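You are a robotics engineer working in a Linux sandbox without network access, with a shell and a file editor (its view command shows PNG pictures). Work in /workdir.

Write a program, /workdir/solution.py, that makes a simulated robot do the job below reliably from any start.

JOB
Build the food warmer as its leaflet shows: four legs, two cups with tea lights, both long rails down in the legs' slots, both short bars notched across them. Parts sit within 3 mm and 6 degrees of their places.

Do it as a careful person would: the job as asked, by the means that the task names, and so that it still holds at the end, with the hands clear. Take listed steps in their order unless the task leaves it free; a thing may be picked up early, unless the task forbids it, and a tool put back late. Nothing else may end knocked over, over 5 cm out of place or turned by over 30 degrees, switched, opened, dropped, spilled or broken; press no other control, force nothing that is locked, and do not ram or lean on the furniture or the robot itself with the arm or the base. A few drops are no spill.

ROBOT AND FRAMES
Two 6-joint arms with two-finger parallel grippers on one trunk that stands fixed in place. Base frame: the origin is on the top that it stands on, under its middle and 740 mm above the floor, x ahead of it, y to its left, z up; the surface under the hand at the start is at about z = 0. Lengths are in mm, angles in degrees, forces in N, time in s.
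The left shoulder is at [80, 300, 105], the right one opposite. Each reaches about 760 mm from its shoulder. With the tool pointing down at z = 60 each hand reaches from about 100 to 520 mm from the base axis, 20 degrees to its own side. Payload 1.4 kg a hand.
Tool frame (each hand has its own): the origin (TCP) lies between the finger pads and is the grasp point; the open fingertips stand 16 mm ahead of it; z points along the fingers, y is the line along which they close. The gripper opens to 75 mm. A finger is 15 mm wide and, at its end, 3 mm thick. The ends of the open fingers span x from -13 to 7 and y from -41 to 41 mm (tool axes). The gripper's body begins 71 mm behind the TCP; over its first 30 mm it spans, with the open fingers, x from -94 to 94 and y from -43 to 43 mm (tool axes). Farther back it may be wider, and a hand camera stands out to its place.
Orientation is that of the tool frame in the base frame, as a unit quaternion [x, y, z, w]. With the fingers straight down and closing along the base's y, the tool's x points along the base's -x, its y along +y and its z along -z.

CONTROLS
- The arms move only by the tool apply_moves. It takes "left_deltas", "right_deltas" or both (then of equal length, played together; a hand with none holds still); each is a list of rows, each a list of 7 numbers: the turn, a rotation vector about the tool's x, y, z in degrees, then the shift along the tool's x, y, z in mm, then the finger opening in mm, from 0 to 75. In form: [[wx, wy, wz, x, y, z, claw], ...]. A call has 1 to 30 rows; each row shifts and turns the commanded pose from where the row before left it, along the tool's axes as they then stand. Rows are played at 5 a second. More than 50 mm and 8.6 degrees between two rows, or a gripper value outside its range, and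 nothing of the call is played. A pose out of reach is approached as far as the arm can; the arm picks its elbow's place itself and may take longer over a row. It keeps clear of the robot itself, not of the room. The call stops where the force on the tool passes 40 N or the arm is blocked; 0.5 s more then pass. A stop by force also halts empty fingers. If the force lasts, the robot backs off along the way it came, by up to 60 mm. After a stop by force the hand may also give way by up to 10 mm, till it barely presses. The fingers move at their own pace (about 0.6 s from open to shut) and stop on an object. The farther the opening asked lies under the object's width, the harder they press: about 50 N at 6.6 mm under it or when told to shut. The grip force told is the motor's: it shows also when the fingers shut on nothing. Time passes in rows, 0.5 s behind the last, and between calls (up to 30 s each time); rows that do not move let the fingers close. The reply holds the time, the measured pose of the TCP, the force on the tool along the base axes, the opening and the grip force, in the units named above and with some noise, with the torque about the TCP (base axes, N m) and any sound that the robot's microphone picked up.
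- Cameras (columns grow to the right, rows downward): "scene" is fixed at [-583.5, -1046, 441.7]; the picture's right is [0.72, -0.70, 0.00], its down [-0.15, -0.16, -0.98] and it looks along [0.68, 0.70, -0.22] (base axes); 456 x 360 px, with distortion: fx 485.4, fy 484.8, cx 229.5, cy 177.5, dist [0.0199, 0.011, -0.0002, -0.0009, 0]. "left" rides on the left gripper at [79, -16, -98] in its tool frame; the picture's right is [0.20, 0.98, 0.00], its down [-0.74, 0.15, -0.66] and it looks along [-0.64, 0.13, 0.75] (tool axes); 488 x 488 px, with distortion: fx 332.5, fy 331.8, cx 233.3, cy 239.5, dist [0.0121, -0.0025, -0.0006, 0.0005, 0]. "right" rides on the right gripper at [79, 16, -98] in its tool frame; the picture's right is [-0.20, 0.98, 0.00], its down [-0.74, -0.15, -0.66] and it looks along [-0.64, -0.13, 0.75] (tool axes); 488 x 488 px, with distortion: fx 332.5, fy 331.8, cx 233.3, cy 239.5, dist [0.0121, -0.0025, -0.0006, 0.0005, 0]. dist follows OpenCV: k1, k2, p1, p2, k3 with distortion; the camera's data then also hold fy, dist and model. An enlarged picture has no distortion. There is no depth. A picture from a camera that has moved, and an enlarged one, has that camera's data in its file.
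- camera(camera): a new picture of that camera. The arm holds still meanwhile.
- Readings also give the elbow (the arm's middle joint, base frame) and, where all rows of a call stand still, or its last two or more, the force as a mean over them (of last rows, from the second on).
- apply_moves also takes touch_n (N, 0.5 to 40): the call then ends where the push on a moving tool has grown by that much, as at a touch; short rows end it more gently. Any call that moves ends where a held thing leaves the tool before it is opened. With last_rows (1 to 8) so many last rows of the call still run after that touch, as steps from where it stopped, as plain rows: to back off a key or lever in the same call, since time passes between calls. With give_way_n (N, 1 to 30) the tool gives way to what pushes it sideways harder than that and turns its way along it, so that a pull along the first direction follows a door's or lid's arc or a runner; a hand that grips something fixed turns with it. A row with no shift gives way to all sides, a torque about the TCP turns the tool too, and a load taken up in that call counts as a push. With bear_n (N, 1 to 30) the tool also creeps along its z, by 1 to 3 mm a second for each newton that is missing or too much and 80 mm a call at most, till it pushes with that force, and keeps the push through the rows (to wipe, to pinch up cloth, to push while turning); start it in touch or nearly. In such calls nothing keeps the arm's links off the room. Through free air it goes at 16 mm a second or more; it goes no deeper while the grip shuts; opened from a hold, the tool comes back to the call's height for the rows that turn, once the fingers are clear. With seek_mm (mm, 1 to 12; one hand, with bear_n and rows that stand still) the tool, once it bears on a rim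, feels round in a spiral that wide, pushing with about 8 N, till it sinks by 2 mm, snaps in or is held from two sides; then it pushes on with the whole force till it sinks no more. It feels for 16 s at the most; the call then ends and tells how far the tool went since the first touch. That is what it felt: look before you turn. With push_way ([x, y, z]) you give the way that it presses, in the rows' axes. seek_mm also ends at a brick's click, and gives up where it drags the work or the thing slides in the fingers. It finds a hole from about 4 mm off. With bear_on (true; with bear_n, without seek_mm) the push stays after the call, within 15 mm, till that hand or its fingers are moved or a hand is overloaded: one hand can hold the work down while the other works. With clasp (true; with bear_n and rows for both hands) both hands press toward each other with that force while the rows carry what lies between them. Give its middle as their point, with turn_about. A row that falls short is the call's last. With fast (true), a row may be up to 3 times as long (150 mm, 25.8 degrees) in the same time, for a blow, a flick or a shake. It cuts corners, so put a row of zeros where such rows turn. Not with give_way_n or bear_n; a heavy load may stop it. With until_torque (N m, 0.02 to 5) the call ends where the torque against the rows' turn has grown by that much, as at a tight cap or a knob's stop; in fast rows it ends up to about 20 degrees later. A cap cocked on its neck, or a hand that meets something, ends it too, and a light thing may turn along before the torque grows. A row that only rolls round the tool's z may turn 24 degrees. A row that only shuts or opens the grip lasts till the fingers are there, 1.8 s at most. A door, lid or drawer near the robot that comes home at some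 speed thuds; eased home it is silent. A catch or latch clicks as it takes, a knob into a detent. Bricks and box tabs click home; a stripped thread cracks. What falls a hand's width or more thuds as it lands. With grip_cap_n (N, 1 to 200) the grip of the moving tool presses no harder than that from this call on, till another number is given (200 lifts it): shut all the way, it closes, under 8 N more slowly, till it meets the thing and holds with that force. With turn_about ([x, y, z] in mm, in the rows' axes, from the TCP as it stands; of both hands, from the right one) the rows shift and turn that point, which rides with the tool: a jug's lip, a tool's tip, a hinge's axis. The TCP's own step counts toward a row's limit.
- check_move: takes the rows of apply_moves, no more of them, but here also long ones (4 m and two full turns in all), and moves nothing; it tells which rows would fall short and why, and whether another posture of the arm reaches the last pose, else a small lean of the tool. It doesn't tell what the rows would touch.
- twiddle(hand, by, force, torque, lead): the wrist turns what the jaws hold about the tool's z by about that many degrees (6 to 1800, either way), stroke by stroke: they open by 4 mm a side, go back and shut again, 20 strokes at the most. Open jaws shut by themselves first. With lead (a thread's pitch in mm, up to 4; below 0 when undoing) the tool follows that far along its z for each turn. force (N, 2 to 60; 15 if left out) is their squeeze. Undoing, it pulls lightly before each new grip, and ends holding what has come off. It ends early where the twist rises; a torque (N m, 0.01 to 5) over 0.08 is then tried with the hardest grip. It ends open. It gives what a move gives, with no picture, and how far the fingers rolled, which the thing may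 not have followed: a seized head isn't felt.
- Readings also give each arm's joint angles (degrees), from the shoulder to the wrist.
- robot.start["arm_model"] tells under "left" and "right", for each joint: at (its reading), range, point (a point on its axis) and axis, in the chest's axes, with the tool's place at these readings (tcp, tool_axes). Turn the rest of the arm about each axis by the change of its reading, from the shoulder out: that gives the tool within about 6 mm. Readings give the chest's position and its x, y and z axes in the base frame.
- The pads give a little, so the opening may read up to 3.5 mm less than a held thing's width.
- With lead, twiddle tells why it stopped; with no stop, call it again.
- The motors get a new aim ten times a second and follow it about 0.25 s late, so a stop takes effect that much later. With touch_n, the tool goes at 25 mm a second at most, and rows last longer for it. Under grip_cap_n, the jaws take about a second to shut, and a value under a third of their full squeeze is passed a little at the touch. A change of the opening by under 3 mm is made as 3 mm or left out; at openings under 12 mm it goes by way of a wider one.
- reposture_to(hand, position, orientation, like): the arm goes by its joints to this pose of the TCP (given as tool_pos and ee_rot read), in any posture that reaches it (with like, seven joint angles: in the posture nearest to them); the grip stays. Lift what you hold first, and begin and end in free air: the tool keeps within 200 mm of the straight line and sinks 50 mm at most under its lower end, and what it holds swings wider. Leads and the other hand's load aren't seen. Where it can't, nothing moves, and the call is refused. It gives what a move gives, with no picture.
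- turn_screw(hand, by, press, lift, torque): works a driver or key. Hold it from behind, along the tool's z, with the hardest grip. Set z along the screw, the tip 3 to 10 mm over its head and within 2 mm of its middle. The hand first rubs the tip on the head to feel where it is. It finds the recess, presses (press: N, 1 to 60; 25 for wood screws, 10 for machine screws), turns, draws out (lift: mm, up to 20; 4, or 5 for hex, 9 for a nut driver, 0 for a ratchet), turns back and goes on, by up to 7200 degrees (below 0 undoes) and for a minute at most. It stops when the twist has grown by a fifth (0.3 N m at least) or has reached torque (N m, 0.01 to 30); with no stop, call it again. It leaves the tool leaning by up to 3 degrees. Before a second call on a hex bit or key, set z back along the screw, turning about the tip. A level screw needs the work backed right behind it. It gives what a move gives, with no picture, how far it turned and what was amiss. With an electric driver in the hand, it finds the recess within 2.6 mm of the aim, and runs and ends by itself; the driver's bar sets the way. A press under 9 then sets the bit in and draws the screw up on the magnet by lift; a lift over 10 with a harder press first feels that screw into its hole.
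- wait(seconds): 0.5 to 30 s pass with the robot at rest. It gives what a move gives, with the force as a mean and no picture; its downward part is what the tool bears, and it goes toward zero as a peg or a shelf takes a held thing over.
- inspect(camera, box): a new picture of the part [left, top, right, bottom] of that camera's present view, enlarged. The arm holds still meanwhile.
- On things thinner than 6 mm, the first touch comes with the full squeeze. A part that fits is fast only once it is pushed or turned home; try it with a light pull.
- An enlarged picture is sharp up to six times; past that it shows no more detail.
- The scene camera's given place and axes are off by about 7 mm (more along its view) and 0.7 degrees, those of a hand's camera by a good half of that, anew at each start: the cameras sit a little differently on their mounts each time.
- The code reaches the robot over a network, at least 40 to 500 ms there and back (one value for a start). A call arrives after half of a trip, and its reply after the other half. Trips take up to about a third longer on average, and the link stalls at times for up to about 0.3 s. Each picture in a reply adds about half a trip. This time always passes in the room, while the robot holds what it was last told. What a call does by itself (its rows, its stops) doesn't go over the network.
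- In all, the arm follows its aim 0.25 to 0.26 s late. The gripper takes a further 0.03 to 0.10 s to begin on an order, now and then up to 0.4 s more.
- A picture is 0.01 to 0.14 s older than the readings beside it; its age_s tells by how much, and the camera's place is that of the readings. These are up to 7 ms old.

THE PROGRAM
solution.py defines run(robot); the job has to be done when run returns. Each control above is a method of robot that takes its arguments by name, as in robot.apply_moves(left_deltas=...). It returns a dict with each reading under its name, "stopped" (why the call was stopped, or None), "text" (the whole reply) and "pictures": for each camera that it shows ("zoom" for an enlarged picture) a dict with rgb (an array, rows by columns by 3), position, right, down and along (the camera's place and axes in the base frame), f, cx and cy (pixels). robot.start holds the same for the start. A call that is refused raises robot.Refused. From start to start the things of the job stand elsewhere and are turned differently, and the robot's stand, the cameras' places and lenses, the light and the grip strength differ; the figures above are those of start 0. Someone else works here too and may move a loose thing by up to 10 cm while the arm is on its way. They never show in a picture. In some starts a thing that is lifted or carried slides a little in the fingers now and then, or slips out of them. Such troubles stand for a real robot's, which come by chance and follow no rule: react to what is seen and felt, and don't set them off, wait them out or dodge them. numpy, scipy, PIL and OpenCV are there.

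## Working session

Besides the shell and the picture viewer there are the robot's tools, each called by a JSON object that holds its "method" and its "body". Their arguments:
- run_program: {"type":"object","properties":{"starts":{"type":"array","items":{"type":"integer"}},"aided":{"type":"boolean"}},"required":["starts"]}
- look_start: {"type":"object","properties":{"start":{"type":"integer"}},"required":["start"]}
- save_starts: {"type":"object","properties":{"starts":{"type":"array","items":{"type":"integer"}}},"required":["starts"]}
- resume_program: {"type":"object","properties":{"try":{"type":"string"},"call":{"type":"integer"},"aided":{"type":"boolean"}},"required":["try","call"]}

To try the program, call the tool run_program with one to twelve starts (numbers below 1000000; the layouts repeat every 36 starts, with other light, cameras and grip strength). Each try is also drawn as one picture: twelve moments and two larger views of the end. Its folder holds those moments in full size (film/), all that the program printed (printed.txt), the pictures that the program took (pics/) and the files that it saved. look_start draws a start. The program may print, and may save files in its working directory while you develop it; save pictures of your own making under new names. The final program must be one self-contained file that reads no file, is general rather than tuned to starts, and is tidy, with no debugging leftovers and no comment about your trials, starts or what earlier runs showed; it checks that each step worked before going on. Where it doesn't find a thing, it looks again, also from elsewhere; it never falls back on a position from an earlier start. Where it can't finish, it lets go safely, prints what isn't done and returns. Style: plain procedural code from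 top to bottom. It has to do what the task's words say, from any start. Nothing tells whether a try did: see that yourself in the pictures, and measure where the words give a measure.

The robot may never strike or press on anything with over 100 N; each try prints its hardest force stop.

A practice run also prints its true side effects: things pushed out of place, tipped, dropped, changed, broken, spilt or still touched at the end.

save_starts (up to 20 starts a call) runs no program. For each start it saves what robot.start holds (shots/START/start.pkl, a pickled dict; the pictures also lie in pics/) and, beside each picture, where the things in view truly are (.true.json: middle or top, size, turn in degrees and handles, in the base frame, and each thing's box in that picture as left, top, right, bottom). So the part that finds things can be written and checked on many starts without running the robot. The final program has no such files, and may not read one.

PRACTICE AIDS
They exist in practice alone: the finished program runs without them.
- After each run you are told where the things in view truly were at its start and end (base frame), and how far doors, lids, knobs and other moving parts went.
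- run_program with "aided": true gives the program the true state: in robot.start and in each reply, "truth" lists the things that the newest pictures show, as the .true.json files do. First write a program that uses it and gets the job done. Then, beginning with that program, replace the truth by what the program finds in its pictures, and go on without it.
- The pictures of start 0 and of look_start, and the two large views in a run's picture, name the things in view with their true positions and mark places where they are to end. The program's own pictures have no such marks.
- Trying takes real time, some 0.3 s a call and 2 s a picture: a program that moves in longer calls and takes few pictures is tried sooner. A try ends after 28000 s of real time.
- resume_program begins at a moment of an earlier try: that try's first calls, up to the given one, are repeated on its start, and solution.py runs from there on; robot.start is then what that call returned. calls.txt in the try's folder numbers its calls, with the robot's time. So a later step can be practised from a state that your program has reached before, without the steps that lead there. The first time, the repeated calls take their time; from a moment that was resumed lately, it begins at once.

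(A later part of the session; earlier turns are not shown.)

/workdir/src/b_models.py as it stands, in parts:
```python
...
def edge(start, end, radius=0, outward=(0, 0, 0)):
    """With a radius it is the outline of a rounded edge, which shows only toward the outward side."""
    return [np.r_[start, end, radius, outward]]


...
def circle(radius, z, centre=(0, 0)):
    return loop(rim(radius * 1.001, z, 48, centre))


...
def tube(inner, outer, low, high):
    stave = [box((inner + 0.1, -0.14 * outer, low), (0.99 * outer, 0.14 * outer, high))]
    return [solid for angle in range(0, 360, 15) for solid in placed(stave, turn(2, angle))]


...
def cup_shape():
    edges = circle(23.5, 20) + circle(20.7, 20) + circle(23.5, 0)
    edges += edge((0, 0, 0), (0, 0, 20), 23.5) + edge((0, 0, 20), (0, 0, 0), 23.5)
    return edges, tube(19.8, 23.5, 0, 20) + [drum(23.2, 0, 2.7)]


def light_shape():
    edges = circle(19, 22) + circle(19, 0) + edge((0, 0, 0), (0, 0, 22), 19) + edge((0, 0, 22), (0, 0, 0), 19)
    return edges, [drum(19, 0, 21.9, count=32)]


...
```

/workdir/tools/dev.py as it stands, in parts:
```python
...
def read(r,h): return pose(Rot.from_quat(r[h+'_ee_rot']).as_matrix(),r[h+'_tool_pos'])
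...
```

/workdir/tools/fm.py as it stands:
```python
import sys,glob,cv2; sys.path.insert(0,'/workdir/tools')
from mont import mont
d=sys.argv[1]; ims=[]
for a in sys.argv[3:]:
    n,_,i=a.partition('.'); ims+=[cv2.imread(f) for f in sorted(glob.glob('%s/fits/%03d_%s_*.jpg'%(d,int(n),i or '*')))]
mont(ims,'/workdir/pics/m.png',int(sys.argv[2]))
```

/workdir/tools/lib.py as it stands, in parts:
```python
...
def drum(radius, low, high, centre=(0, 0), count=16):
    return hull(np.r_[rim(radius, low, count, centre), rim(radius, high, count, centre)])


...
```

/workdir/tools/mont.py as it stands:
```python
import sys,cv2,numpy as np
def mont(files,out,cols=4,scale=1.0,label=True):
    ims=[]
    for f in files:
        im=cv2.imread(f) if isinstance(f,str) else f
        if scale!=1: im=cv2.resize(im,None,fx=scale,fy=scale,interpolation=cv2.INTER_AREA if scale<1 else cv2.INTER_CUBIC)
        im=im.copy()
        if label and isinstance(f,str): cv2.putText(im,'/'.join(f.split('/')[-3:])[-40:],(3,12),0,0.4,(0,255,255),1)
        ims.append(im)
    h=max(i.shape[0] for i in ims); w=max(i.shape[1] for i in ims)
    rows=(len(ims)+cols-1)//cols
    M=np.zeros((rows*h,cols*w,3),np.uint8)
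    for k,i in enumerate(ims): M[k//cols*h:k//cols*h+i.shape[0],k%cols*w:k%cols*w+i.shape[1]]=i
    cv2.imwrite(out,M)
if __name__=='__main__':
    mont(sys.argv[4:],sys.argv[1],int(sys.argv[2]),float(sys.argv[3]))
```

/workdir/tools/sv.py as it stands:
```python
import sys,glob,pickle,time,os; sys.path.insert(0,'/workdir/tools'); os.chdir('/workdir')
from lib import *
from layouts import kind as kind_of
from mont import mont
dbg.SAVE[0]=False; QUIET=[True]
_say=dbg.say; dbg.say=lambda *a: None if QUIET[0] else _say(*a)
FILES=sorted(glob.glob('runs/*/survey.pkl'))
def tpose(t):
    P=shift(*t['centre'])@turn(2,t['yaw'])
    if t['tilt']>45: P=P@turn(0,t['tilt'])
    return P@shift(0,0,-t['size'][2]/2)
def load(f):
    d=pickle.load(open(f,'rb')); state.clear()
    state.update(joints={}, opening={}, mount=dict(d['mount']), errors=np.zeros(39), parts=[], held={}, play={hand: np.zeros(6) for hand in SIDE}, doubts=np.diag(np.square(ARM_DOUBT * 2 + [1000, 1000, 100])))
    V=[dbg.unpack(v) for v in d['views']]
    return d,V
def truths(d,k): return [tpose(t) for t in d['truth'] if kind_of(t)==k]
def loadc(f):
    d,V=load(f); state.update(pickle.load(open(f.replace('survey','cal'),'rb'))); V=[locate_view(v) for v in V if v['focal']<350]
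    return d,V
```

```bash
cd /workdir && python - <<'E'
import re
def sub(f,a,b,n=1):
    s=open(f).read(); assert s.count(a)>=1,(f,a); open(f,'w').write(s.replace(a,b) if n==0 else s.replace(a,b,n))
sub('src/b_models.py','''    edges = circle(23.5, 20) + circle(20.7, 20) + circle(23.5, 0)
    edges += edge((0, 0, 0), (0, 0, 20), 23.5) + edge((0, 0, 20), (0, 0, 0), 23.5)
    return edges, tube(19.8, 23.5, 0, 20) + [drum(23.2, 0, 2.7)]''','''    return circle(23.5, 20) + circle(20.77, 20) + circle(23.5, 1.3), [drum(23.4, 1.3, 19.9, count=32)]''')
sub('src/b_models.py','''    edges = circle(19, 22) + circle(19, 0) + edge((0, 0, 0), (0, 0, 22), 19) + edge((0, 0, 22), (0, 0, 0), 19)
    return edges, [drum(19, 0, 21.9, count=32)]''','''    return circle(19, 23.7) + circle(18.3, 24) + circle(19, 0.65), [drum(18.95, 0.65, 23.6, count=32)]''')
E
cat tools/shp.py tools/shp2.py; grep -v candidate runs/020_start10/dbg.txt | sed 's/ sd \[.*//' | cut -c1-150 | tail -150
```

```text
from sv import *
from scipy.optimize import minimize
def loadfits(pat,kind,minshare=0.45,zoom=True,limit=14):
    out=[]
    for f in sorted(glob.glob(pat)):
        d=pickle.load(open(f,'rb'))
        if d['kind']==kind and d['res'][2]>minshare and (d['views'][0]['focal']>600)==zoom: d['f']=f; out.append(d)
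    out=out[::max(1,len(out)//limit)]
    for d in out:
        d['views']=[dbg.unpack(d['views'][0])]; d['views'][0]['image']=smooth(d['views'][0])
    return out
def tune(D,make,x0,cov,iters=120,step=0.3):
    def cost(x):
        e,s=make(*x); sh=(np.array(e),s); tot=[]
        for d in D:
            P,_,v=refine(d['views'],sh,d['res'][0],d['res'][0],cov,d['blockers'],(2,1,.7)); tot.append(v.mean())
        return -np.mean(tot)
    for _ in range(2):
        e,s=make(*x0)
        for d in D: d['res']=refine(d['views'],(np.array(e),s),d['res'][0],d['res'][0],cov,d['blockers'],(8,5,3,2,1,.7))
        r=minimize(cost,x0,method='Nelder-Mead',options=dict(maxfev=iters//2,initial_simplex=np.r_[[x0],x0+step*np.eye(len(x0))])); x0=r.x
        print(r.x,r.fun)
    e,s=make(*x0)
    return x0,[dbg.overlay(d['views'][0],(np.array(e),s),refine(d['views'],(np.array(e),s),d['res'][0],d['res'][0],cov,d['blockers'],(2,1,.7))[0],d['blockers'][0]) for d in D]
if __name__=='__main__':
    cov=doubt((3,3,3,3,3,.1))
    D=loadfits('runs/020_*/fits/*.pkl','cup'); print(len(D))
    x,a=tune(D,lambda ri,rb,zb,zi:(circle(23.5,20)+circle(ri,20)+circle(rb,zb)+circle(19.8,zi),tube(19.8,23.5,1.5,18.5)+[drum(23,1.5,2.7)]),np.array([20.7,23.5,1.2,19.]),cov)
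    D=loadfits('runs/020_*/fits/*.pkl','light',0.4); print(len(D))
    x,b=tune(D,lambda h,rw,rb:(circle(19,h)+circle(rw,h)+circle(rb,0),[drum(18.9,0,h-.1,count=32)]),np.array([20.,18.3,19]),cov,step=.6)
    mont(a[:3]+b[:6],'pics/m.png',3,0.8)
from shp import *
from scipy.optimize import least_squares
def solve(D,circles,x0,solids,rounds=(5,3,2,1.5,1,1)):
    ang=np.arange(0,360,3.); U=np.c_[np.cos(np.radians(ang)),np.sin(np.radians(ang))]; Tn=np.c_[-U[:,1],U[:,0],0*ang]
    pts=lambda x: np.concatenate([np.c_[r*U,np.full(len(U),z)] for r,z in circles(*x)])
    x=np.array(x0,float); poses=[d['res'][0] for d in D]; n=len(x)
    for w in rounds:
        obs=[]
        for d,P in zip(D,poses):
            v=d['views'][0]; p=pts(x); eye=at(inv(P),v['pose'][:3,3]); keep=in_sight(v,at(P,p),d['blockers'][0])&~hidden(p,eye,solids(*x),-.15)
            uv,nr,_=edge_geometry(v,p[keep],np.tile(Tn,(len(p)//len(U),1))[keep],P); off,st=edges_across(v,uv,nr,int(3*w+1))
            vt=st*np.exp(-.5*(off/w)**2); k=vt.argmax(1); i=np.arange(len(k)); obs.append((keep,uv+nr*off[i,k][:,None],nr,vt[i,k]))
        def res(y):
            p=pts(y[:n]); out=[]
            for j,(d,P,(keep,uv,nr,wt)) in enumerate(zip(D,poses,obs)):
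                t=np.r_[y[n+5*j:n+5*j+5],0]; out+=[((pixels(d['views'][0],at(P@twist(t),p[keep]))-uv)*nr).sum(1)*wt,.1*t]
            return np.concatenate(out)
        r=least_squares(res,np.r_[x,np.zeros(5*len(D))],loss='cauchy',f_scale=w/2,max_nfev=8); x=r.x[:n]; poses=[P@twist(np.r_[r.x[n+5*j:n+5*j+5],0]) for j,P in enumerate(poses)]
        print(w,x,np.mean([o[3].mean() for o in obs]))
    print([round(float(tilt_of(P)),1) for P in poses])
    sh=(np.array([e for c in circles(*x) for e in circle(*c)]),solids(*x))
    return [dbg.overlay(d['views'][0],sh,P,d['blockers'][0],step=8) for d,P in zip(D,poses)]
D=loadfits('runs/020_*/fits/*.pkl','cup',.6,limit=12)
a=solve(D,lambda ri,rb,zb:[(23.5,20),(ri,20),(rb,zb)],[20.7,23.5,1.2],lambda *x:tube(19.8,23,0,18.5)+[drum(22.5,0,2.7)])
D=loadfits('runs/020_*/fits/*.pkl','light',0.45,limit=12)
for d in D: d['res']=(d['res'][0]@shift(0,0,22),)
b=solve(D,lambda h,rw,zw,rb:[(19,0),(rw,zw),(rb,-h)],[20.5,18.3,0,19],lambda h,*x:[drum(18.5,-h,-.3,count=32)],(8,5,5,3,2,1.5,1,1))
mont(a[:3]+b[:6],'pics/m.png',3,0.8)
[347  543s] fit 180 warmer share 0.53 off [ 0.49 -0.49 -0.05  0.38  0.32 -0.13]
[347  543s] hover [ 2.17  0.5   0.03  0.1  -0.32  0.01]
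[348  545s] settle 1 [-0.33  0.06  0.05 -0.04  0.2  -0.03]
[350  547s] fit 181 light share 0.64 off [ 0.22 -0.06 -0.15 -0.08 -0.09  0.  ]
[350  547s] fit 182 warmer share 0.53 off [ 1.8  -1.    0.44  0.44 -0.03 -0.27]
[350  547s] hover [-1.11 -0.29 -0.24 -0.08 -0.16  0.04]
[351  549s] stroke [-1.89 -0.46 15.12 -0.26 -0.03  1.07]
[352  551s] down [-1.19  0.22  7.38 -0.01  0.13 -0.15]
[354  553s] fit 183 light share 0.88 off [ 1.95  0.18 -1.25 -0.05 -0.9  -0.03]
[354  553s] fit 184 warmer share 0.48 off [ 1.45 -0.52 -0.21  0.55  0.15 -0.04]
[354  553s] PASSED light 17.30 height 6.63 [ 0.71  0.34  6.63 -0.09 -0.99 -0.35]
[360  561s] fit 185 light share 0.70 off [ 0.84  0.28  4.77 -0.42  0.39  0.  ]
[360  561s] fit 186 warmer share 0.53 off [ 1.69 -0.51  0.66  0.3  -0.17  0.07]
[360  561s] CHECK light 0.70 [-1.48  0.12  4.13  0.06  0.86 -0.11]
[360  561s] TROUBLE a light does not sit in its place
[360  561s] jobs light [('left', 3, np.float64(6.9))]
[360  561s] travel left gap 30 0 1 0 [-43.19  15.46  -1.84  64.49   1.86 -18.68]
[362  563s] fit 187 light share 0.79 off [ 3.02  0.57 -2.4  -0.05  0.06 -0.  ]
[363  564s] fit 188 light share 0.87 off [ 2.92  0.33 -2.57  0.02 -0.93 -0.  ]
[363  564s] sight 0.87 light(339,42) e[ 9. -1. -4.] y0 t0
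[365  567s] fit 189 light share 0.73 off [-2.18  0.27  1.3   0.43 -1.15  0.  ]
[366  568s] fit 190 light share 0.87 off [-3.35 -0.54  3.17 -0.41  1.34 -0.  ]
[366  568s] sight 0.87 light(334,44) e[4. 1. 1.] y0 t0
[367  569s] settle 1 [ 0.17 -0.35 -0.66 -0.01 -0.12  0.16]
[370  571s] settle 2 [-0.34 -0.09  0.53  0.18 -0.04 -0.18]
[371  573s] gripped light 45.40 12.00
[374  576s] TROUBLE the fingers missed a light
[374  576s] jobs light [('right', 3, np.float64(6.9))]
[374  576s] travel left gap 30 1 1 0 [  60.  -36.    8.   81.  -24. -108.]
[377  582s] travel right gap 30 0 1 0 [ 51.88  30.37 -23.02  70.14  -3.29  15.83]
[379  587s] fit 191 light share 0.80 off [ 2.48 -1.82 -2.91  0.27  0.57 -0.01]
[380  588s] fit 192 light share 0.82 off [-2.66  0.35  2.44 -0.72 -0.21  0.01]
[380  588s] sight 0.82 light(333,44) e[5. 0. 1.] y0 t0
[382  591s] fit 193 light share 0.82 off [-0.01  1.14 -0.47 -0.17  0.18 -0.  ]
[383  591s] fit 194 light share 0.82 off [-1.28  0.05  0.69  0.02 -0.06 -0.  ]
[383  591s] sight 0.82 light(332,44) e[4. 0. 1.] y0 t0
[385  593s] settle 2 [ 0.14 -0.49 -0.26 -0.01  0.09  0.11]
[387  595s] settle 1 [ 0.04  0.33  0.49 -0.1   0.03 -0.18]
[388  597s] gripped light 36.70 13.70
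[389  600s] travel right gap 30 2 1 2 [ 51.51  34.24 -22.2   65.2   -0.09   0.53]
[394  606s] fit 195 light share 0.63 off [-0.51  0.33 -0.79  0.01  0.92 -0.05]
[394  606s] fit 196 warmer share 0.42 off [ 0.11 -2.05  0.14 -0.03  0.62 -0.28]
[397  610s] settle 2 [-0.04 -0.02  0.94 -0.06 -0.03  0.02]
[399  612s] fit 197 light share 0.64 off [ 0.07  0.01 -0.05 -0.02  0.01 -0.02]
[399  612s] fit 198 warmer share 0.45 off [ 1.26  2.53  0.64 -0.05 -0.19  0.38]
[399  612s] hover [-3.81 -0.45 -1.04  0.23  0.12 -0.05]
[401  615s] settle 2 [ 0.14 -0.22  0.75 -0.3   0.14  0.07]
[403  617s] fit 199 light share 0.64 off [ 0.01  0.02  0.01  0.03 -0.02  0.03]
[403  617s] fit 200 warmer share 0.50 off [ 0.18  1.05  0.37 -0.04 -0.07  0.14]
[403  617s] hover [ 0.58 -0.11 -0.77  0.28 -0.17 -0.07]
[404  619s] stroke [ 1.73 -0.04 18.83  0.73 -0.83 -1.33]
[405  620s] stroke [ 1.86 -0.04 18.73  0.73 -0.83 -1.33]
[406  622s] stroke [ 2.   -0.04 18.63  0.73 -0.83 -1.33]
[408  624s] fit 201 light share 0.64 off [-0.05 -0.03  0.04 -0.01 -0.02 -0.02]
[408  624s] fit 202 warmer share 0.44 off [-0.24  0.3  -1.05 -0.36  0.46  0.21]
[408  624s] PASSED light 17.30 height 19.64 [ 2.24  0.04 19.64  0.44 -1.39 -1.45]
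[414  633s] settle 4 [ 0.29 -0.76 -0.19  0.19 -0.04 -0.12]
[416  634s] fit 203 light share 0.64 off [ 0.01  0.07 -0.02  0.14 -0.02 -0.02]
[416  635s] fit 204 warmer share 0.50 off [-0.2   0.14 -0.45 -0.1   0.04  0.28]
[416  635s] hover [ 0.2   0.83  0.09 -0.06  0.16  0.11]
[417  636s] stroke [ 1.22  1.01 15.84 -0.12  0.48  2.12]
[418  638s] stroke [ 0.21  0.94 12.3  -0.13  0.99  2.11]
[419  640s] down [-1.32 -0.14  6.12  0.06  0.2   0.04]
[421  642s] fit 205 light share 0.85 off [ 1.8  -0.28 -1.12 -0.23 -0.84 -0.01]
[421  642s] fit 206 warmer share 0.42 off [ 0.79  0.87 -0.1   0.13 -0.3   0.07]
[421  642s] PASSED light 17.30 height 4.97 [-0.63 -0.09  4.97  0.02 -0.29  0.19]
[427  651s] fit 207 light share 0.71 off [1.88 0.14 2.87 0.78 0.77 0.  ]
[427  651s] fit 208 warmer share 0.44 off [ 0.29  1.34  0.35 -0.03 -0.24 -0.16]
[427  651s] CHECK light 0.71 [-0.75  1.06  2.43 -0.13  1.04  0.23]
[427  651s] jobs leg [('left', 4, np.float64(2.2)), ('left', 5, np.float64(2.0)), ('left', 6, np.float64(2.2)), ('left', 7, np.float64(2.6))]
[427  651s] travel right gap 30 0 1 0 [-60. -36.   8.  81.  24. 108.]
[429  656s] travel left gap 30 0 1 0 [-22.09  -5.38  18.5   52.78  10.86 -27.75]
[431  661s] fit 209 leg share 0.64 off [-7.02 -5.86 -3.03  1.26  1.62  0.26]
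[432  662s] fit 210 leg share 0.63 off [-0.46 -0.8  -2.38  2.28  0.66  0.64]
[432  662s] sight 0.63 leg(393,193) e[ 2.  2. -1.] y3 t4
[432  662s] jobs leg [('left', 4, np.float64(2.0)), ('left', 5, np.float64(1.9)), ('left', 6, np.float64(2.0)), ('left', 7, np.float64(2.4))]
[432  662s] travel left gap 30 1 1 1 [-10.59 -11.32  26.12  48.4    6.31 -16.05]
[436  665s] fit 211 leg share 0.72 off [-3.19 -1.96  2.66  0.45  1.06  1.24]
[437  666s] fit 212 leg share 0.64 off [-3.01  0.03 -0.06 -0.46 -0.89 -2.56]
[437  666s] sight 0.64 leg(386,258) e[ 1.  4. -1.] y-0 t1
[439  668s] fit 213 leg share 0.62 off [ 3.35 -0.24  0.92  0.61  0.21  1.5 ]
[440  669s] fit 214 leg share 0.73 off [-0.39 -1.1   0.34 -0.84 -0.19 -1.23]
[440  669s] sight 0.73 leg(389,257) e[4. 3. 1.] y0 t1
[441  670s] settle 1 [ 0.16 -0.25  0.4  -0.06  0.21 -0.05]
[442  672s] settle 0 [ 0.03  0.54 -0.07 -0.12 -0.01  0.03]
[443  675s] gripped leg 17.70 56.40
[444  678s] travel left gap 30 5 1 5 [-42.47  42.79 -42.57  66.29  12.23 -30.44]
[449  688s] fit 215 leg share 0.69 off [-0.12  0.72 -0.13  0.82 -0.21 -0.25]
[449  688s] fit 216 warmer share 0.29 off [-0.32  1.48 -0.82  0.    0.06 -0.11]
[449  688s] TROUBLE the base is no longer where it was
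[449  688s] travel left gap 30 3 1 0 [ -22.4    -4.69    5.22   69.52  -19.7  -106.4 ]
[452  695s] travel left gap 30 0 1 0 [-72.16  -2.66  12.07  70.84  32.55  88.02]
[455  707s] travel left gap 30 2 1 2 [ -2.71  -4.69   6.16  80.77 -38.43   9.11]
[459  717s] fit 217 warmer share 0.64 off [-0.71 -0.22 -0.04  0.09  0.08 -1.05]
[459  717s] travel left gap 30 0 1 2 [-42.3   41.83 -40.95  65.44  11.48 -30.71]
[463  724s] fit 218 leg share 0.74 off [-1.06 -0.29  0.03 -0.29  0.79  0.28]
[463  724s] fit 219 warmer share 0.46 off [-5.26  3.06  0.37  0.34  0.51  0.09]
[469  732s] settle 5 [ 0.12 -0.09  0.72  0.12 -0.05  0.25]
[471  734s] fit 220 leg share 0.79 off [-0.51 -0.1   0.07 -0.09  0.44  0.08]
[471  734s] fit 221 warmer share 0.42 off [ 3.98  1.16  1.47 -0.   -0.33  0.35]
[471  734s] hover [-9.88 -1.63 -1.95 -0.06  0.72 -0.36]
[477  742s] settle 6 [-0.35  0.11 -0.62 -0.13  0.06  0.39]
[479  743s] fit 222 leg share 0.79 off [ 0.15 -0.03 -0.04 -0.07  0.02 -0.07]
[479  744s] fit 223 warmer share 0.67 off [ 1.7  -3.03  1.56 -0.21 -0.14 -0.13]
[479  744s] hover [ 2.04  6.45  0.5   0.21 -0.18 -0.25]
[481  746s] settle 2 [-0.32  0.36 -0.55  0.48  0.    0.21]
[483  748s] fit 224 leg share 0.79 off [ 0.11 -0.03 -0.04 -0.02 -0.01  0.03]
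[483  748s] fit 225 warmer share 0.66 off [ 0.87 -2.65  1.58 -0.25 -0.09  0.05]
[483  748s] hover [ 0.81  0.01  0.45 -0.46 -0.06 -0.27]
[484  750s] stroke [ 0.28  0.31 21.24 -0.64 -0.11 -0.58]
[485  751s] stroke [ 0.3   0.2  20.61 -0.62 -0.05 -0.59]
[486  752s] stroke [ 0.22  0.25 19.85 -0.58  0.02 -0.59]
[487  753s] down [ 0.44 -0.43 12.85 -0.28 -0.34  0.03]
[488  755s] down [ 0.68 -0.14  7.22 -0.22 -0.36  0.14]
[489  756s] down [-0.41  0.08 -1.02 -0.09 -0.11 -0.02]
[491  758s] fit 226 leg share 0.75 off [ 0.25  0.14 -0.01  0.08 -0.16  0.1 ]
[491  758s] fit 227 warmer share 0.63 off [ 0.26 -2.34  0.22  0.05 -0.25  0.2 ]
[491  758s] PASSED leg 22 height 0.21 [ 0.1   0.28  0.2  -0.28 -0.11 -0.09]
[497  765s] fit 228 leg share 0.75 off [ 0.76  0.07  0.82 -0.08 -0.24 -0.58]
[497  765s] fit 229 warmer share 0.78 off [ 1.4  -1.52  0.77 -0.2  -0.17 -0.08]
[497  765s] CHECK leg 0.75 [-0.19  0.06  0.09  0.17 -0.3  -0.34]
[497  766s] jobs leg [('left', 4, np.float64(2.5)), ('left', 5, np.float64(2.1)), ('left', 6, np.float64(2.0))]
[497  766s] travel left gap 30 0 1 0 [-11.65  -2.32  12.37  73.46 -21.28  69.47]
[499  769s] fit 230 leg share 0.56 off [11.29  0.03 -7.52 -0.05  0.27  3.97]
[500  770s] fit 231 leg share 0.57 off [0.08 0.6  0.3  0.29 0.41 0.59]
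[500  770s] sight 0.57 leg(335,185) e[ 8. -0. -2.] y6 t0
[500  770s] jobs leg [('left', 4, np.float64(2.1)), ('left', 5, np.float64(2.1)), ('left', 6, np.float64(1.9))]
[500  770s] travel left gap 30 0 1 0 [ -9.58  -6.47  16.9   68.75   0.6  -16.26]
[502  773s] fit 232 leg share 0.72 off [-0.1   5.63 -1.64  0.82  1.19  1.33]
[503  774s] fit 233 leg share 0.64 off [ 0.06 -0.75  2.69  1.2  -0.13  0.77]
[503  774s] sight 0.64 leg(328,252) e[7. 3. 0.] y2 t2
[505  776s] fit 234 leg share 0.69 off [ 1.07 -1.78 -0.1  -0.36 -0.23 -2.57]
[506  777s] fit 235 leg share 0.68 off [-0.18  0.04  1.04  0.23  0.1  -0.15]
[506  777s] sight 0.68 leg(326,251) e[5. 2. 1.] y-0 t2
[507  778s] settle 1 [ 0.32 -0.37  0.2   0.1   0.03  0.24]
[509  780s] settle 1 [ 0.53  0.09  0.21 -0.01 -0.15 -0.23]
[510  782s] gripped leg 17.70 56.10
[511  785s] travel left gap 30 6 1 5 [-39.4    4.43   9.28  70.92 -12.54  59.05]
[516  796s] fit 236 leg share 0.71 off [ 0.42  0.79 -1.4  -0.72 -0.68 -0.71]
[516  796s] fit 237 warmer share 0.37 off [ 0.11 -0.23  0.93 -0.03  0.08  0.53]
[516  796s] TROUBLE the base is no longer where it was
[516  796s] travel left gap 30 1 1 0 [-21.99   4.95  -5.62  76.82 -20.48 -93.78]
[519  807s] travel left gap 30 0 1 0 [-69.93   7.89  -3.65  81.99  29.83  89.81]
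[522  817s] travel left gap 30 2 1 2 [  7.01  -5.76  12.15  82.58 -46.16   5.07]
[526  827s] fit 238 warmer share 0.62 off [ 0.04 -1.03 -0.22  0.18  0.09 -1.1 ]
[526  827s] travel left gap 30 0 1 2 [-38.98   3.78   9.69  70.19 -12.82  58.92]
[530  834s] fit 239 leg share 0.72 off [-0.53  0.59 -2.77  0.    0.43 -0.25]
[530  834s] fit 240 warmer share 0.36 off [-1.03 -0.88 -1.44  0.35  0.66  0.53]
[530  835s] TROUBLE the base is no longer where it was
[530  835s] travel left gap 30 2 1 0 [  60.  -36.    8.   81.  -24. -108.]
```

```bash
cd /workdir && python tools/fm.py runs/020_start10 4 216 219 221 223 237 240 && python -c "
import cv2; print(cv2.imread('pics/m.png').shape)"
```

```text
(1464, 1952, 3)
```

View /workdir/pics/m.png

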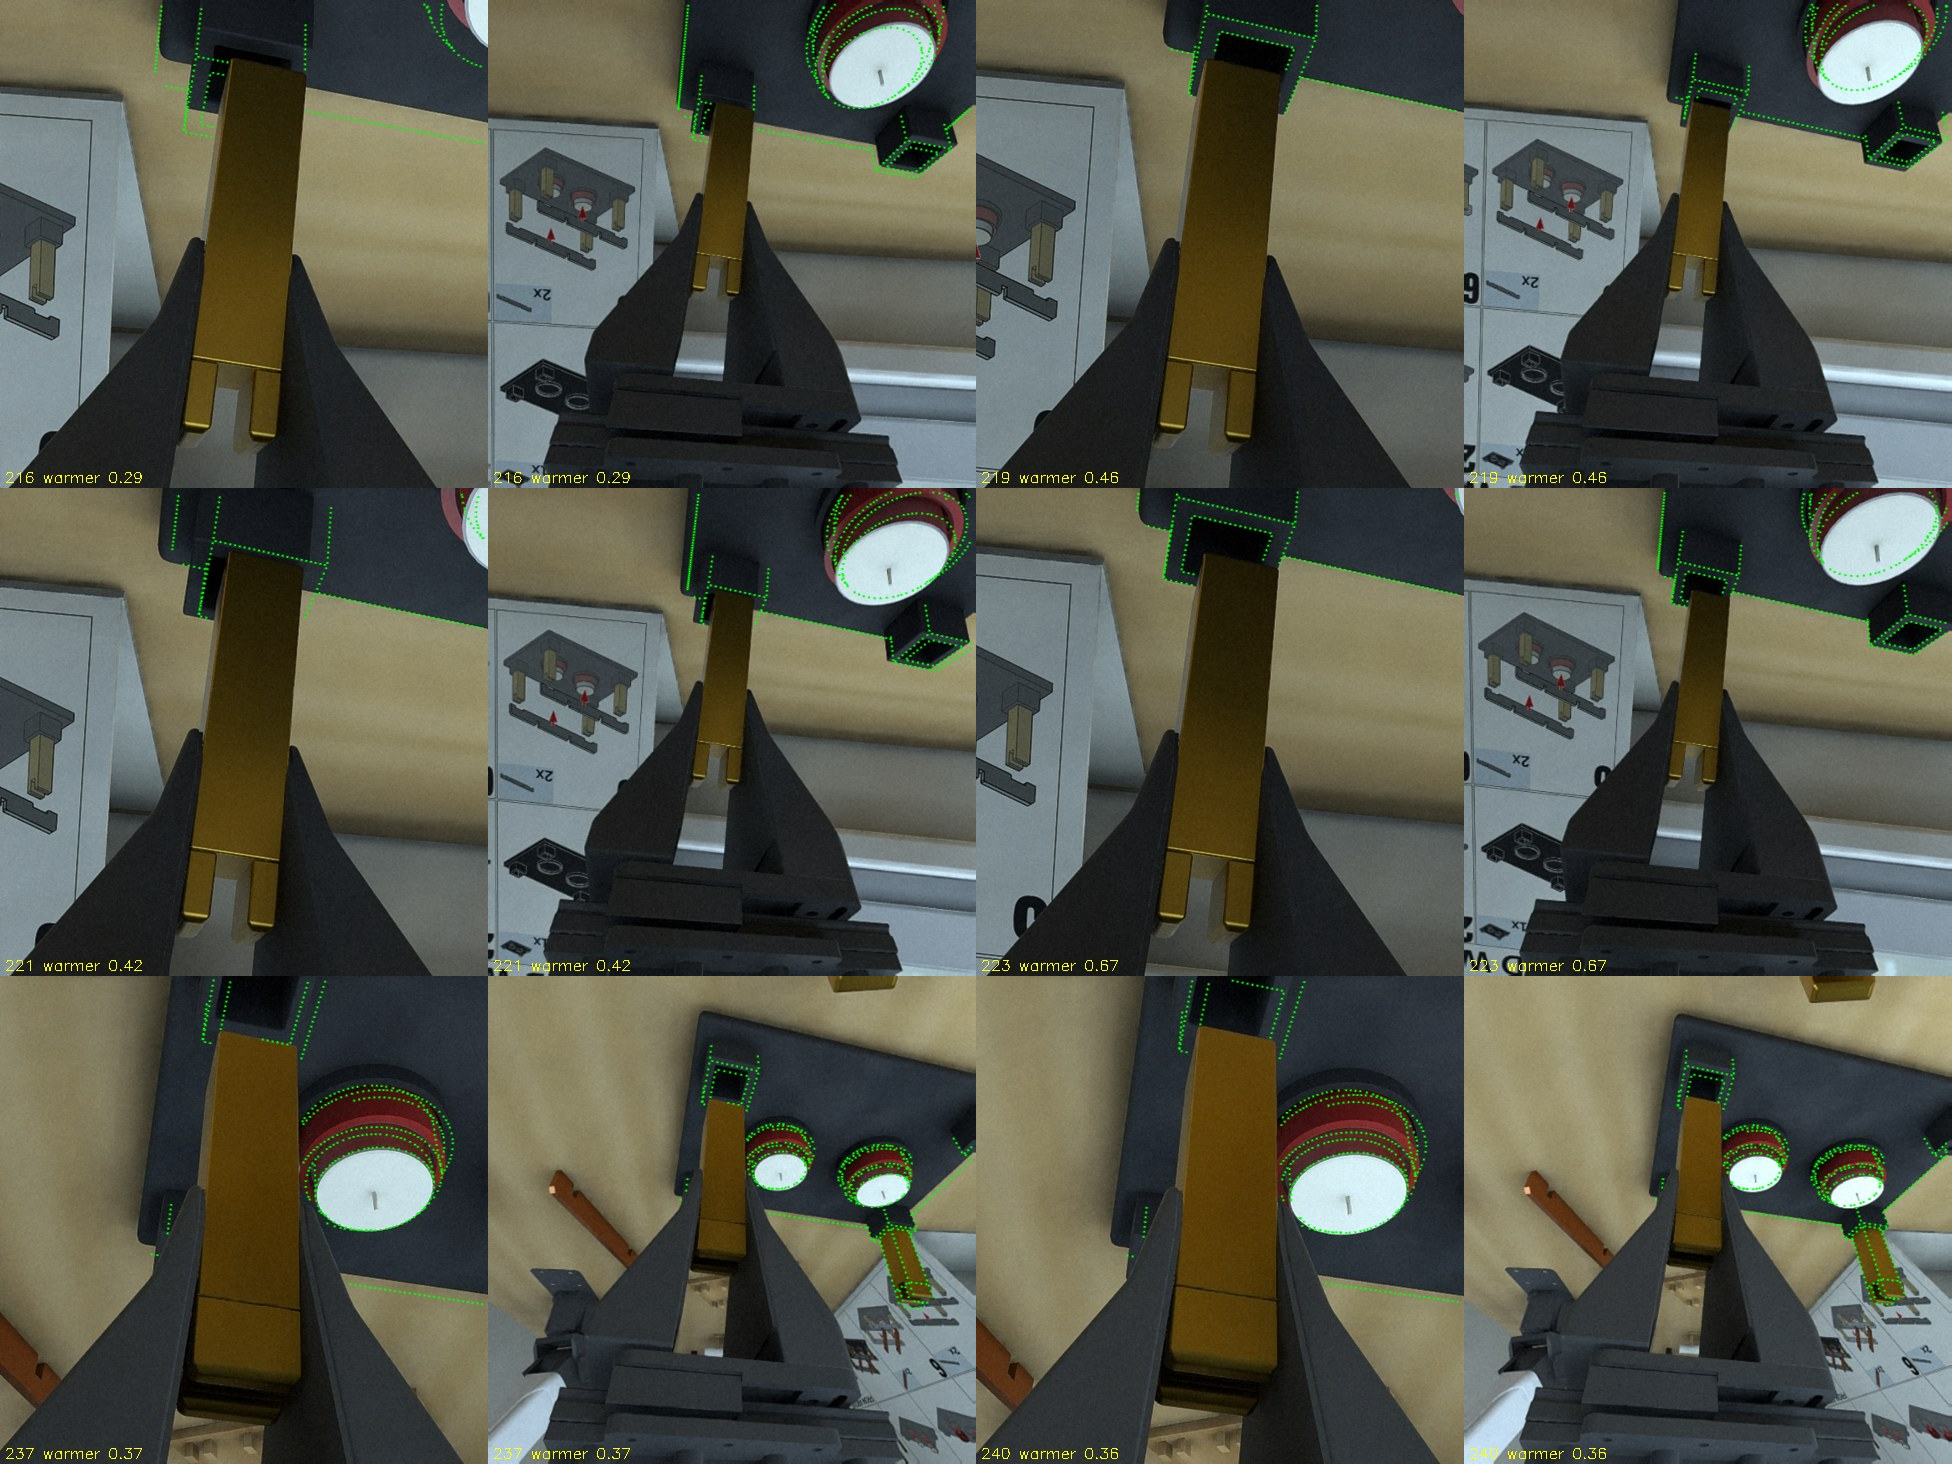

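```bash
cd /workdir && head -5 runs/020_start7/calls.txt | cut -c1-200; tail -2 runs/020_start7/calls.txt | cut -c1-200; grep -v candidate runs/020_start7/dbg.txt | sed 's/ sd \[.*//' | cut -c1-170 | grep -n -B12 -A12 "left the tool" | head -60; python - <<'E'
import pickle,numpy as np
np.set_printoptions(precision=2,suppress=True,linewidth=170)
for s in (0,3,7,10):
    d=pickle.load(open(f'runs/020_start{s}/log.pkl','rb'))
    S=np.array([l['sag'] for l in d['led']]); D=np.array([l['drag'] for l in d['led']])
    print(s,'sag',np.percentile(S,[2,50,98],axis=0),'drag',np.median(D,0))
d=pickle.load(open(f'runs/020_start7/log.pkl','rb'))
L=d['log']
for i,l in enumerate(L):
    if l['r'].get('stopped'):
        for m in L[i-6:i+4]: r=m['r']; print(m['call'],r['time'],r['left_opening'],r['left_gripper_force'],r['right_opening'],r['right_gripper_force'],r['left_tool_pos'],r['right_tool_pos'],r['stopped'])
        print(l['r']['text'])
E
```

```text
1 1.9 s apply_moves
2 7.0 s apply_moves
3 8.0 s reposture_to
4 9.9 s apply_moves
5 15.2 s apply_moves
655 1048.4 s apply_moves
656 1049.5 s reposture_to
251-[441  869s] settle 15 [286.33 756.   -76.4  -28.95 -10.07   9.06]
252-[443  871s] fit 163 cup share 0.51 off [-1.22 -0.15  0.87 -0.23  0.31 -0.05]
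253-[443  871s] fit 164 warmer share 0.00 off [ 0.  0.  0.  0.  0. -0.]
254-[443  871s] TROUBLE the base is no longer where it was
255-[443  871s] travel right gap 30 3 1 0 [-60. -36.   8.  81.  24. 108.]
256-[446  878s] travel left gap 30 0 1 0 [-26.31  10.35  -8.31  76.69 -19.13 -89.93]
257-[448  884s] travel left gap 30 0 1 0 [-61.76   0.42   4.12  69.46  17.62  93.92]
258-[450  893s] travel left gap 30 0 1 0 [-62.26  13.72 -15.28  82.36  16.83  10.61]
259-[452  899s] fit 165 warmer share 0.69 off [ 3.43  0.8   0.52 -0.06  0.07  0.8 ]
260-[452  899s] travel right gap 30 0 1 0 [ 53.72  34.06 -19.08  55.25  -0.32  -7.47]
261-[455  908s] fit 166 cup share 0.67 off [-0.72  0.15 -2.43  0.04 -2.58  0.01]
262-[455  908s] fit 167 warmer share 0.69 off [ 1.99 -0.43  0.24 -0.04 -0.2  -0.5 ]
263:[462  927s] TROUBLE the right arm was stopped: stopped in row 6 (right hand): the held thing left the tool; the commanded pose is now the measured one
264-[462  927s] travel left gap 30 0 1 0 [  60.  -36.    8.   81.  -24. -108.]
265-[465  931s] travel right gap 30 0 1 0 [ 14.49   7.08   3.65  63.41  19.42 101.23]
266-[467  933s] travel right gap 30 0 1 0 [  53.6     0.88    2.56   69.91  -24.29 -104.48]
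267-[470  938s] travel right gap 30 0 1 0 [ 59.67  14.78 -13.25  80.64 -28.41 -12.41]
268-[472  941s] fit 168 cup share 0.49 off [-1.31 -1.9  -1.54 -0.05 -0.31 -0.  ]
269-[472  941s] fit 169 cup share 0.49 off [-0.53 -1.18 -2.75  0.01 -0.71 -0.  ]
270-[472  941s] fit 170 cup share 0.49 off [-4.12 -1.85 -2.55 -0.21 -0.62  0.  ]
271-[472  941s] fit 171 cup share 0.65 off [-11.41   2.04  -2.19   0.16  -0.02   0.  ]
272-[472  941s] PARTS cup(333,-8) e[-8.  3.  0.] y0 t0 light(125,-63) e[-9.  3. -4.] y0 t1 light(295,298) e[-8.  2. -4.] y0 t0 leg(435,302) e[-9.  4. -0.] y1 t0 leg(377,277) 
273-[472  941s] jobs cup [('left', 0, np.float64(6.0))]
274-[472  941s] travel right gap 30 0 1 0 [-60. -36.   8.  81.  24. 108.]
275-[475  946s] travel left gap 30 0 1 0 [-56.23   5.49  14.33  64.18   7.5  -66.99]
0 sag [[ -0.21  -0.88 -15.86  -2.71  -0.3  -12.9 ]
 [  0.02   0.    -0.39  -0.14  -0.01  -0.12]
 [ 22.79  21.83   0.02   0.26   0.05   0.03]] drag [0.62 1.59 1.05 1.41 1.   0.95]
3 sag [[-43.34  -0.63 -30.45 -59.41  -0.16  -0.58]
 [ -0.43   8.02  -0.14  -4.88   2.11   0.52]
 [  0.07  53.63   1.29   0.04   3.66  56.56]] drag [0.89 2.03 1.58 1.88 1.01 1.35]
7 sag [[ -0.17  -0.53 -52.39 -45.67  -4.5  -19.8 ]
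 [  2.7    3.38  -0.9   -2.55   0.    -0.12]
 [ 53.83  34.7    1.44   0.27   0.22   0.08]] drag [0.9  1.65 1.58 1.88 1.08 1.03]
10 sag [[-0.13 -1.26 -0.54 -0.79 -0.06 -0.19]
 [-0.03 -0.42 -0.01 -0.22  0.01 -0.04]
 [ 0.05  0.1   0.1   0.06  0.3   0.11]] drag [0.56 1.51 1.05 1.51 1.07 0.83]
456 759.3 75.1 0.0 45.4 22.7 [255.5, 40.7, 192.2] [387.2, -18.6, 104.6] None
457 761.7 75.1 0.1 45.4 22.8 [255.5, 40.6, 192.3] [393.4, -20.3, 99.8] None
458 764.2 75.1 0.1 45.4 22.4 [255.4, 40.4, 192.3] [398.7, -18.8, 103.3] None
459 766.7 75.1 0.0 45.4 22.3 [255.4, 40.3, 192.4] [390.4, -22.0, 101.4] None
460 769.0 75.1 0.1 45.4 22.9 [255.3, 40.2, 192.4] [391.5, -20.2, 105.0] None
461 771.2 75.1 0.1 45.4 22.1 [255.5, 40.1, 192.5] [393.5, -24.7, 103.7] None
462 774.4 75.1 0.0 4.9 0.0 [255.9, 40.3, 192.9] [403.8, -70.0, 129.4] stopped in row 6 (right hand): the held thing left the tool; the commanded pose is now the measured one
463 781.3 75.1 0.1 0.0 43.8 [262.4, 395.4, 321.3] [403.9, -70.2, 129.5] None
464 782.8 75.1 0.1 0.0 43.4 [246.2, 412.0, 328.9] [403.9, -70.2, 129.5] None
465 783.9 75.1 0.0 0.0 43.3 [247.8, 413.0, 326.5] [403.9, -70.2, 129.5] None
time: 774.4
left_tool_pos: [255.9, 40.3, 192.9]
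left_ee_rot: [0.578, 0.8, 0.096, 0.131]
left_wrist_force: [-0.6, 0.4, -0.5]
left_ft_torque: [-0.04, 0.01, 0.02]
left_opening: 75.1
left_gripper_force: 0.0
left_joint angles: [62.7, 14.3, 0.0, 74.0, 82.9, 106.7, -10.2]
left_elbow: [98.9, 224.0, 361.0]
right_tool_pos: [403.8, -70.0, 129.4]
right_ee_rot: [0.572, 0.748, 0.317, 0.114]
right_wrist_force: [0.3, 0.1, -0.6]
right_ft_torque: [-0.03, 0.01, 0.01]
right_opening: 4.9
right_gripper_force: 0.0
right_joint angles: [26.1, -2.4, 0.0, 120.4, 22.9, 85.7, 102.4]
right_elbow: [68.1, -296.0, 369.0]
right joints allow a turn about the tool's z of: [10.0, -120.0]
chest position: [0.2, 0.0, 105.1]
chest axes: [[1.0, 0.0, 0.0], [0.0, 1.0, 0.0], [0.0, 0.0, 1.0]]
stopped in row 6 (right hand): the held thing left the tool; the commanded pose is now the measured one
```

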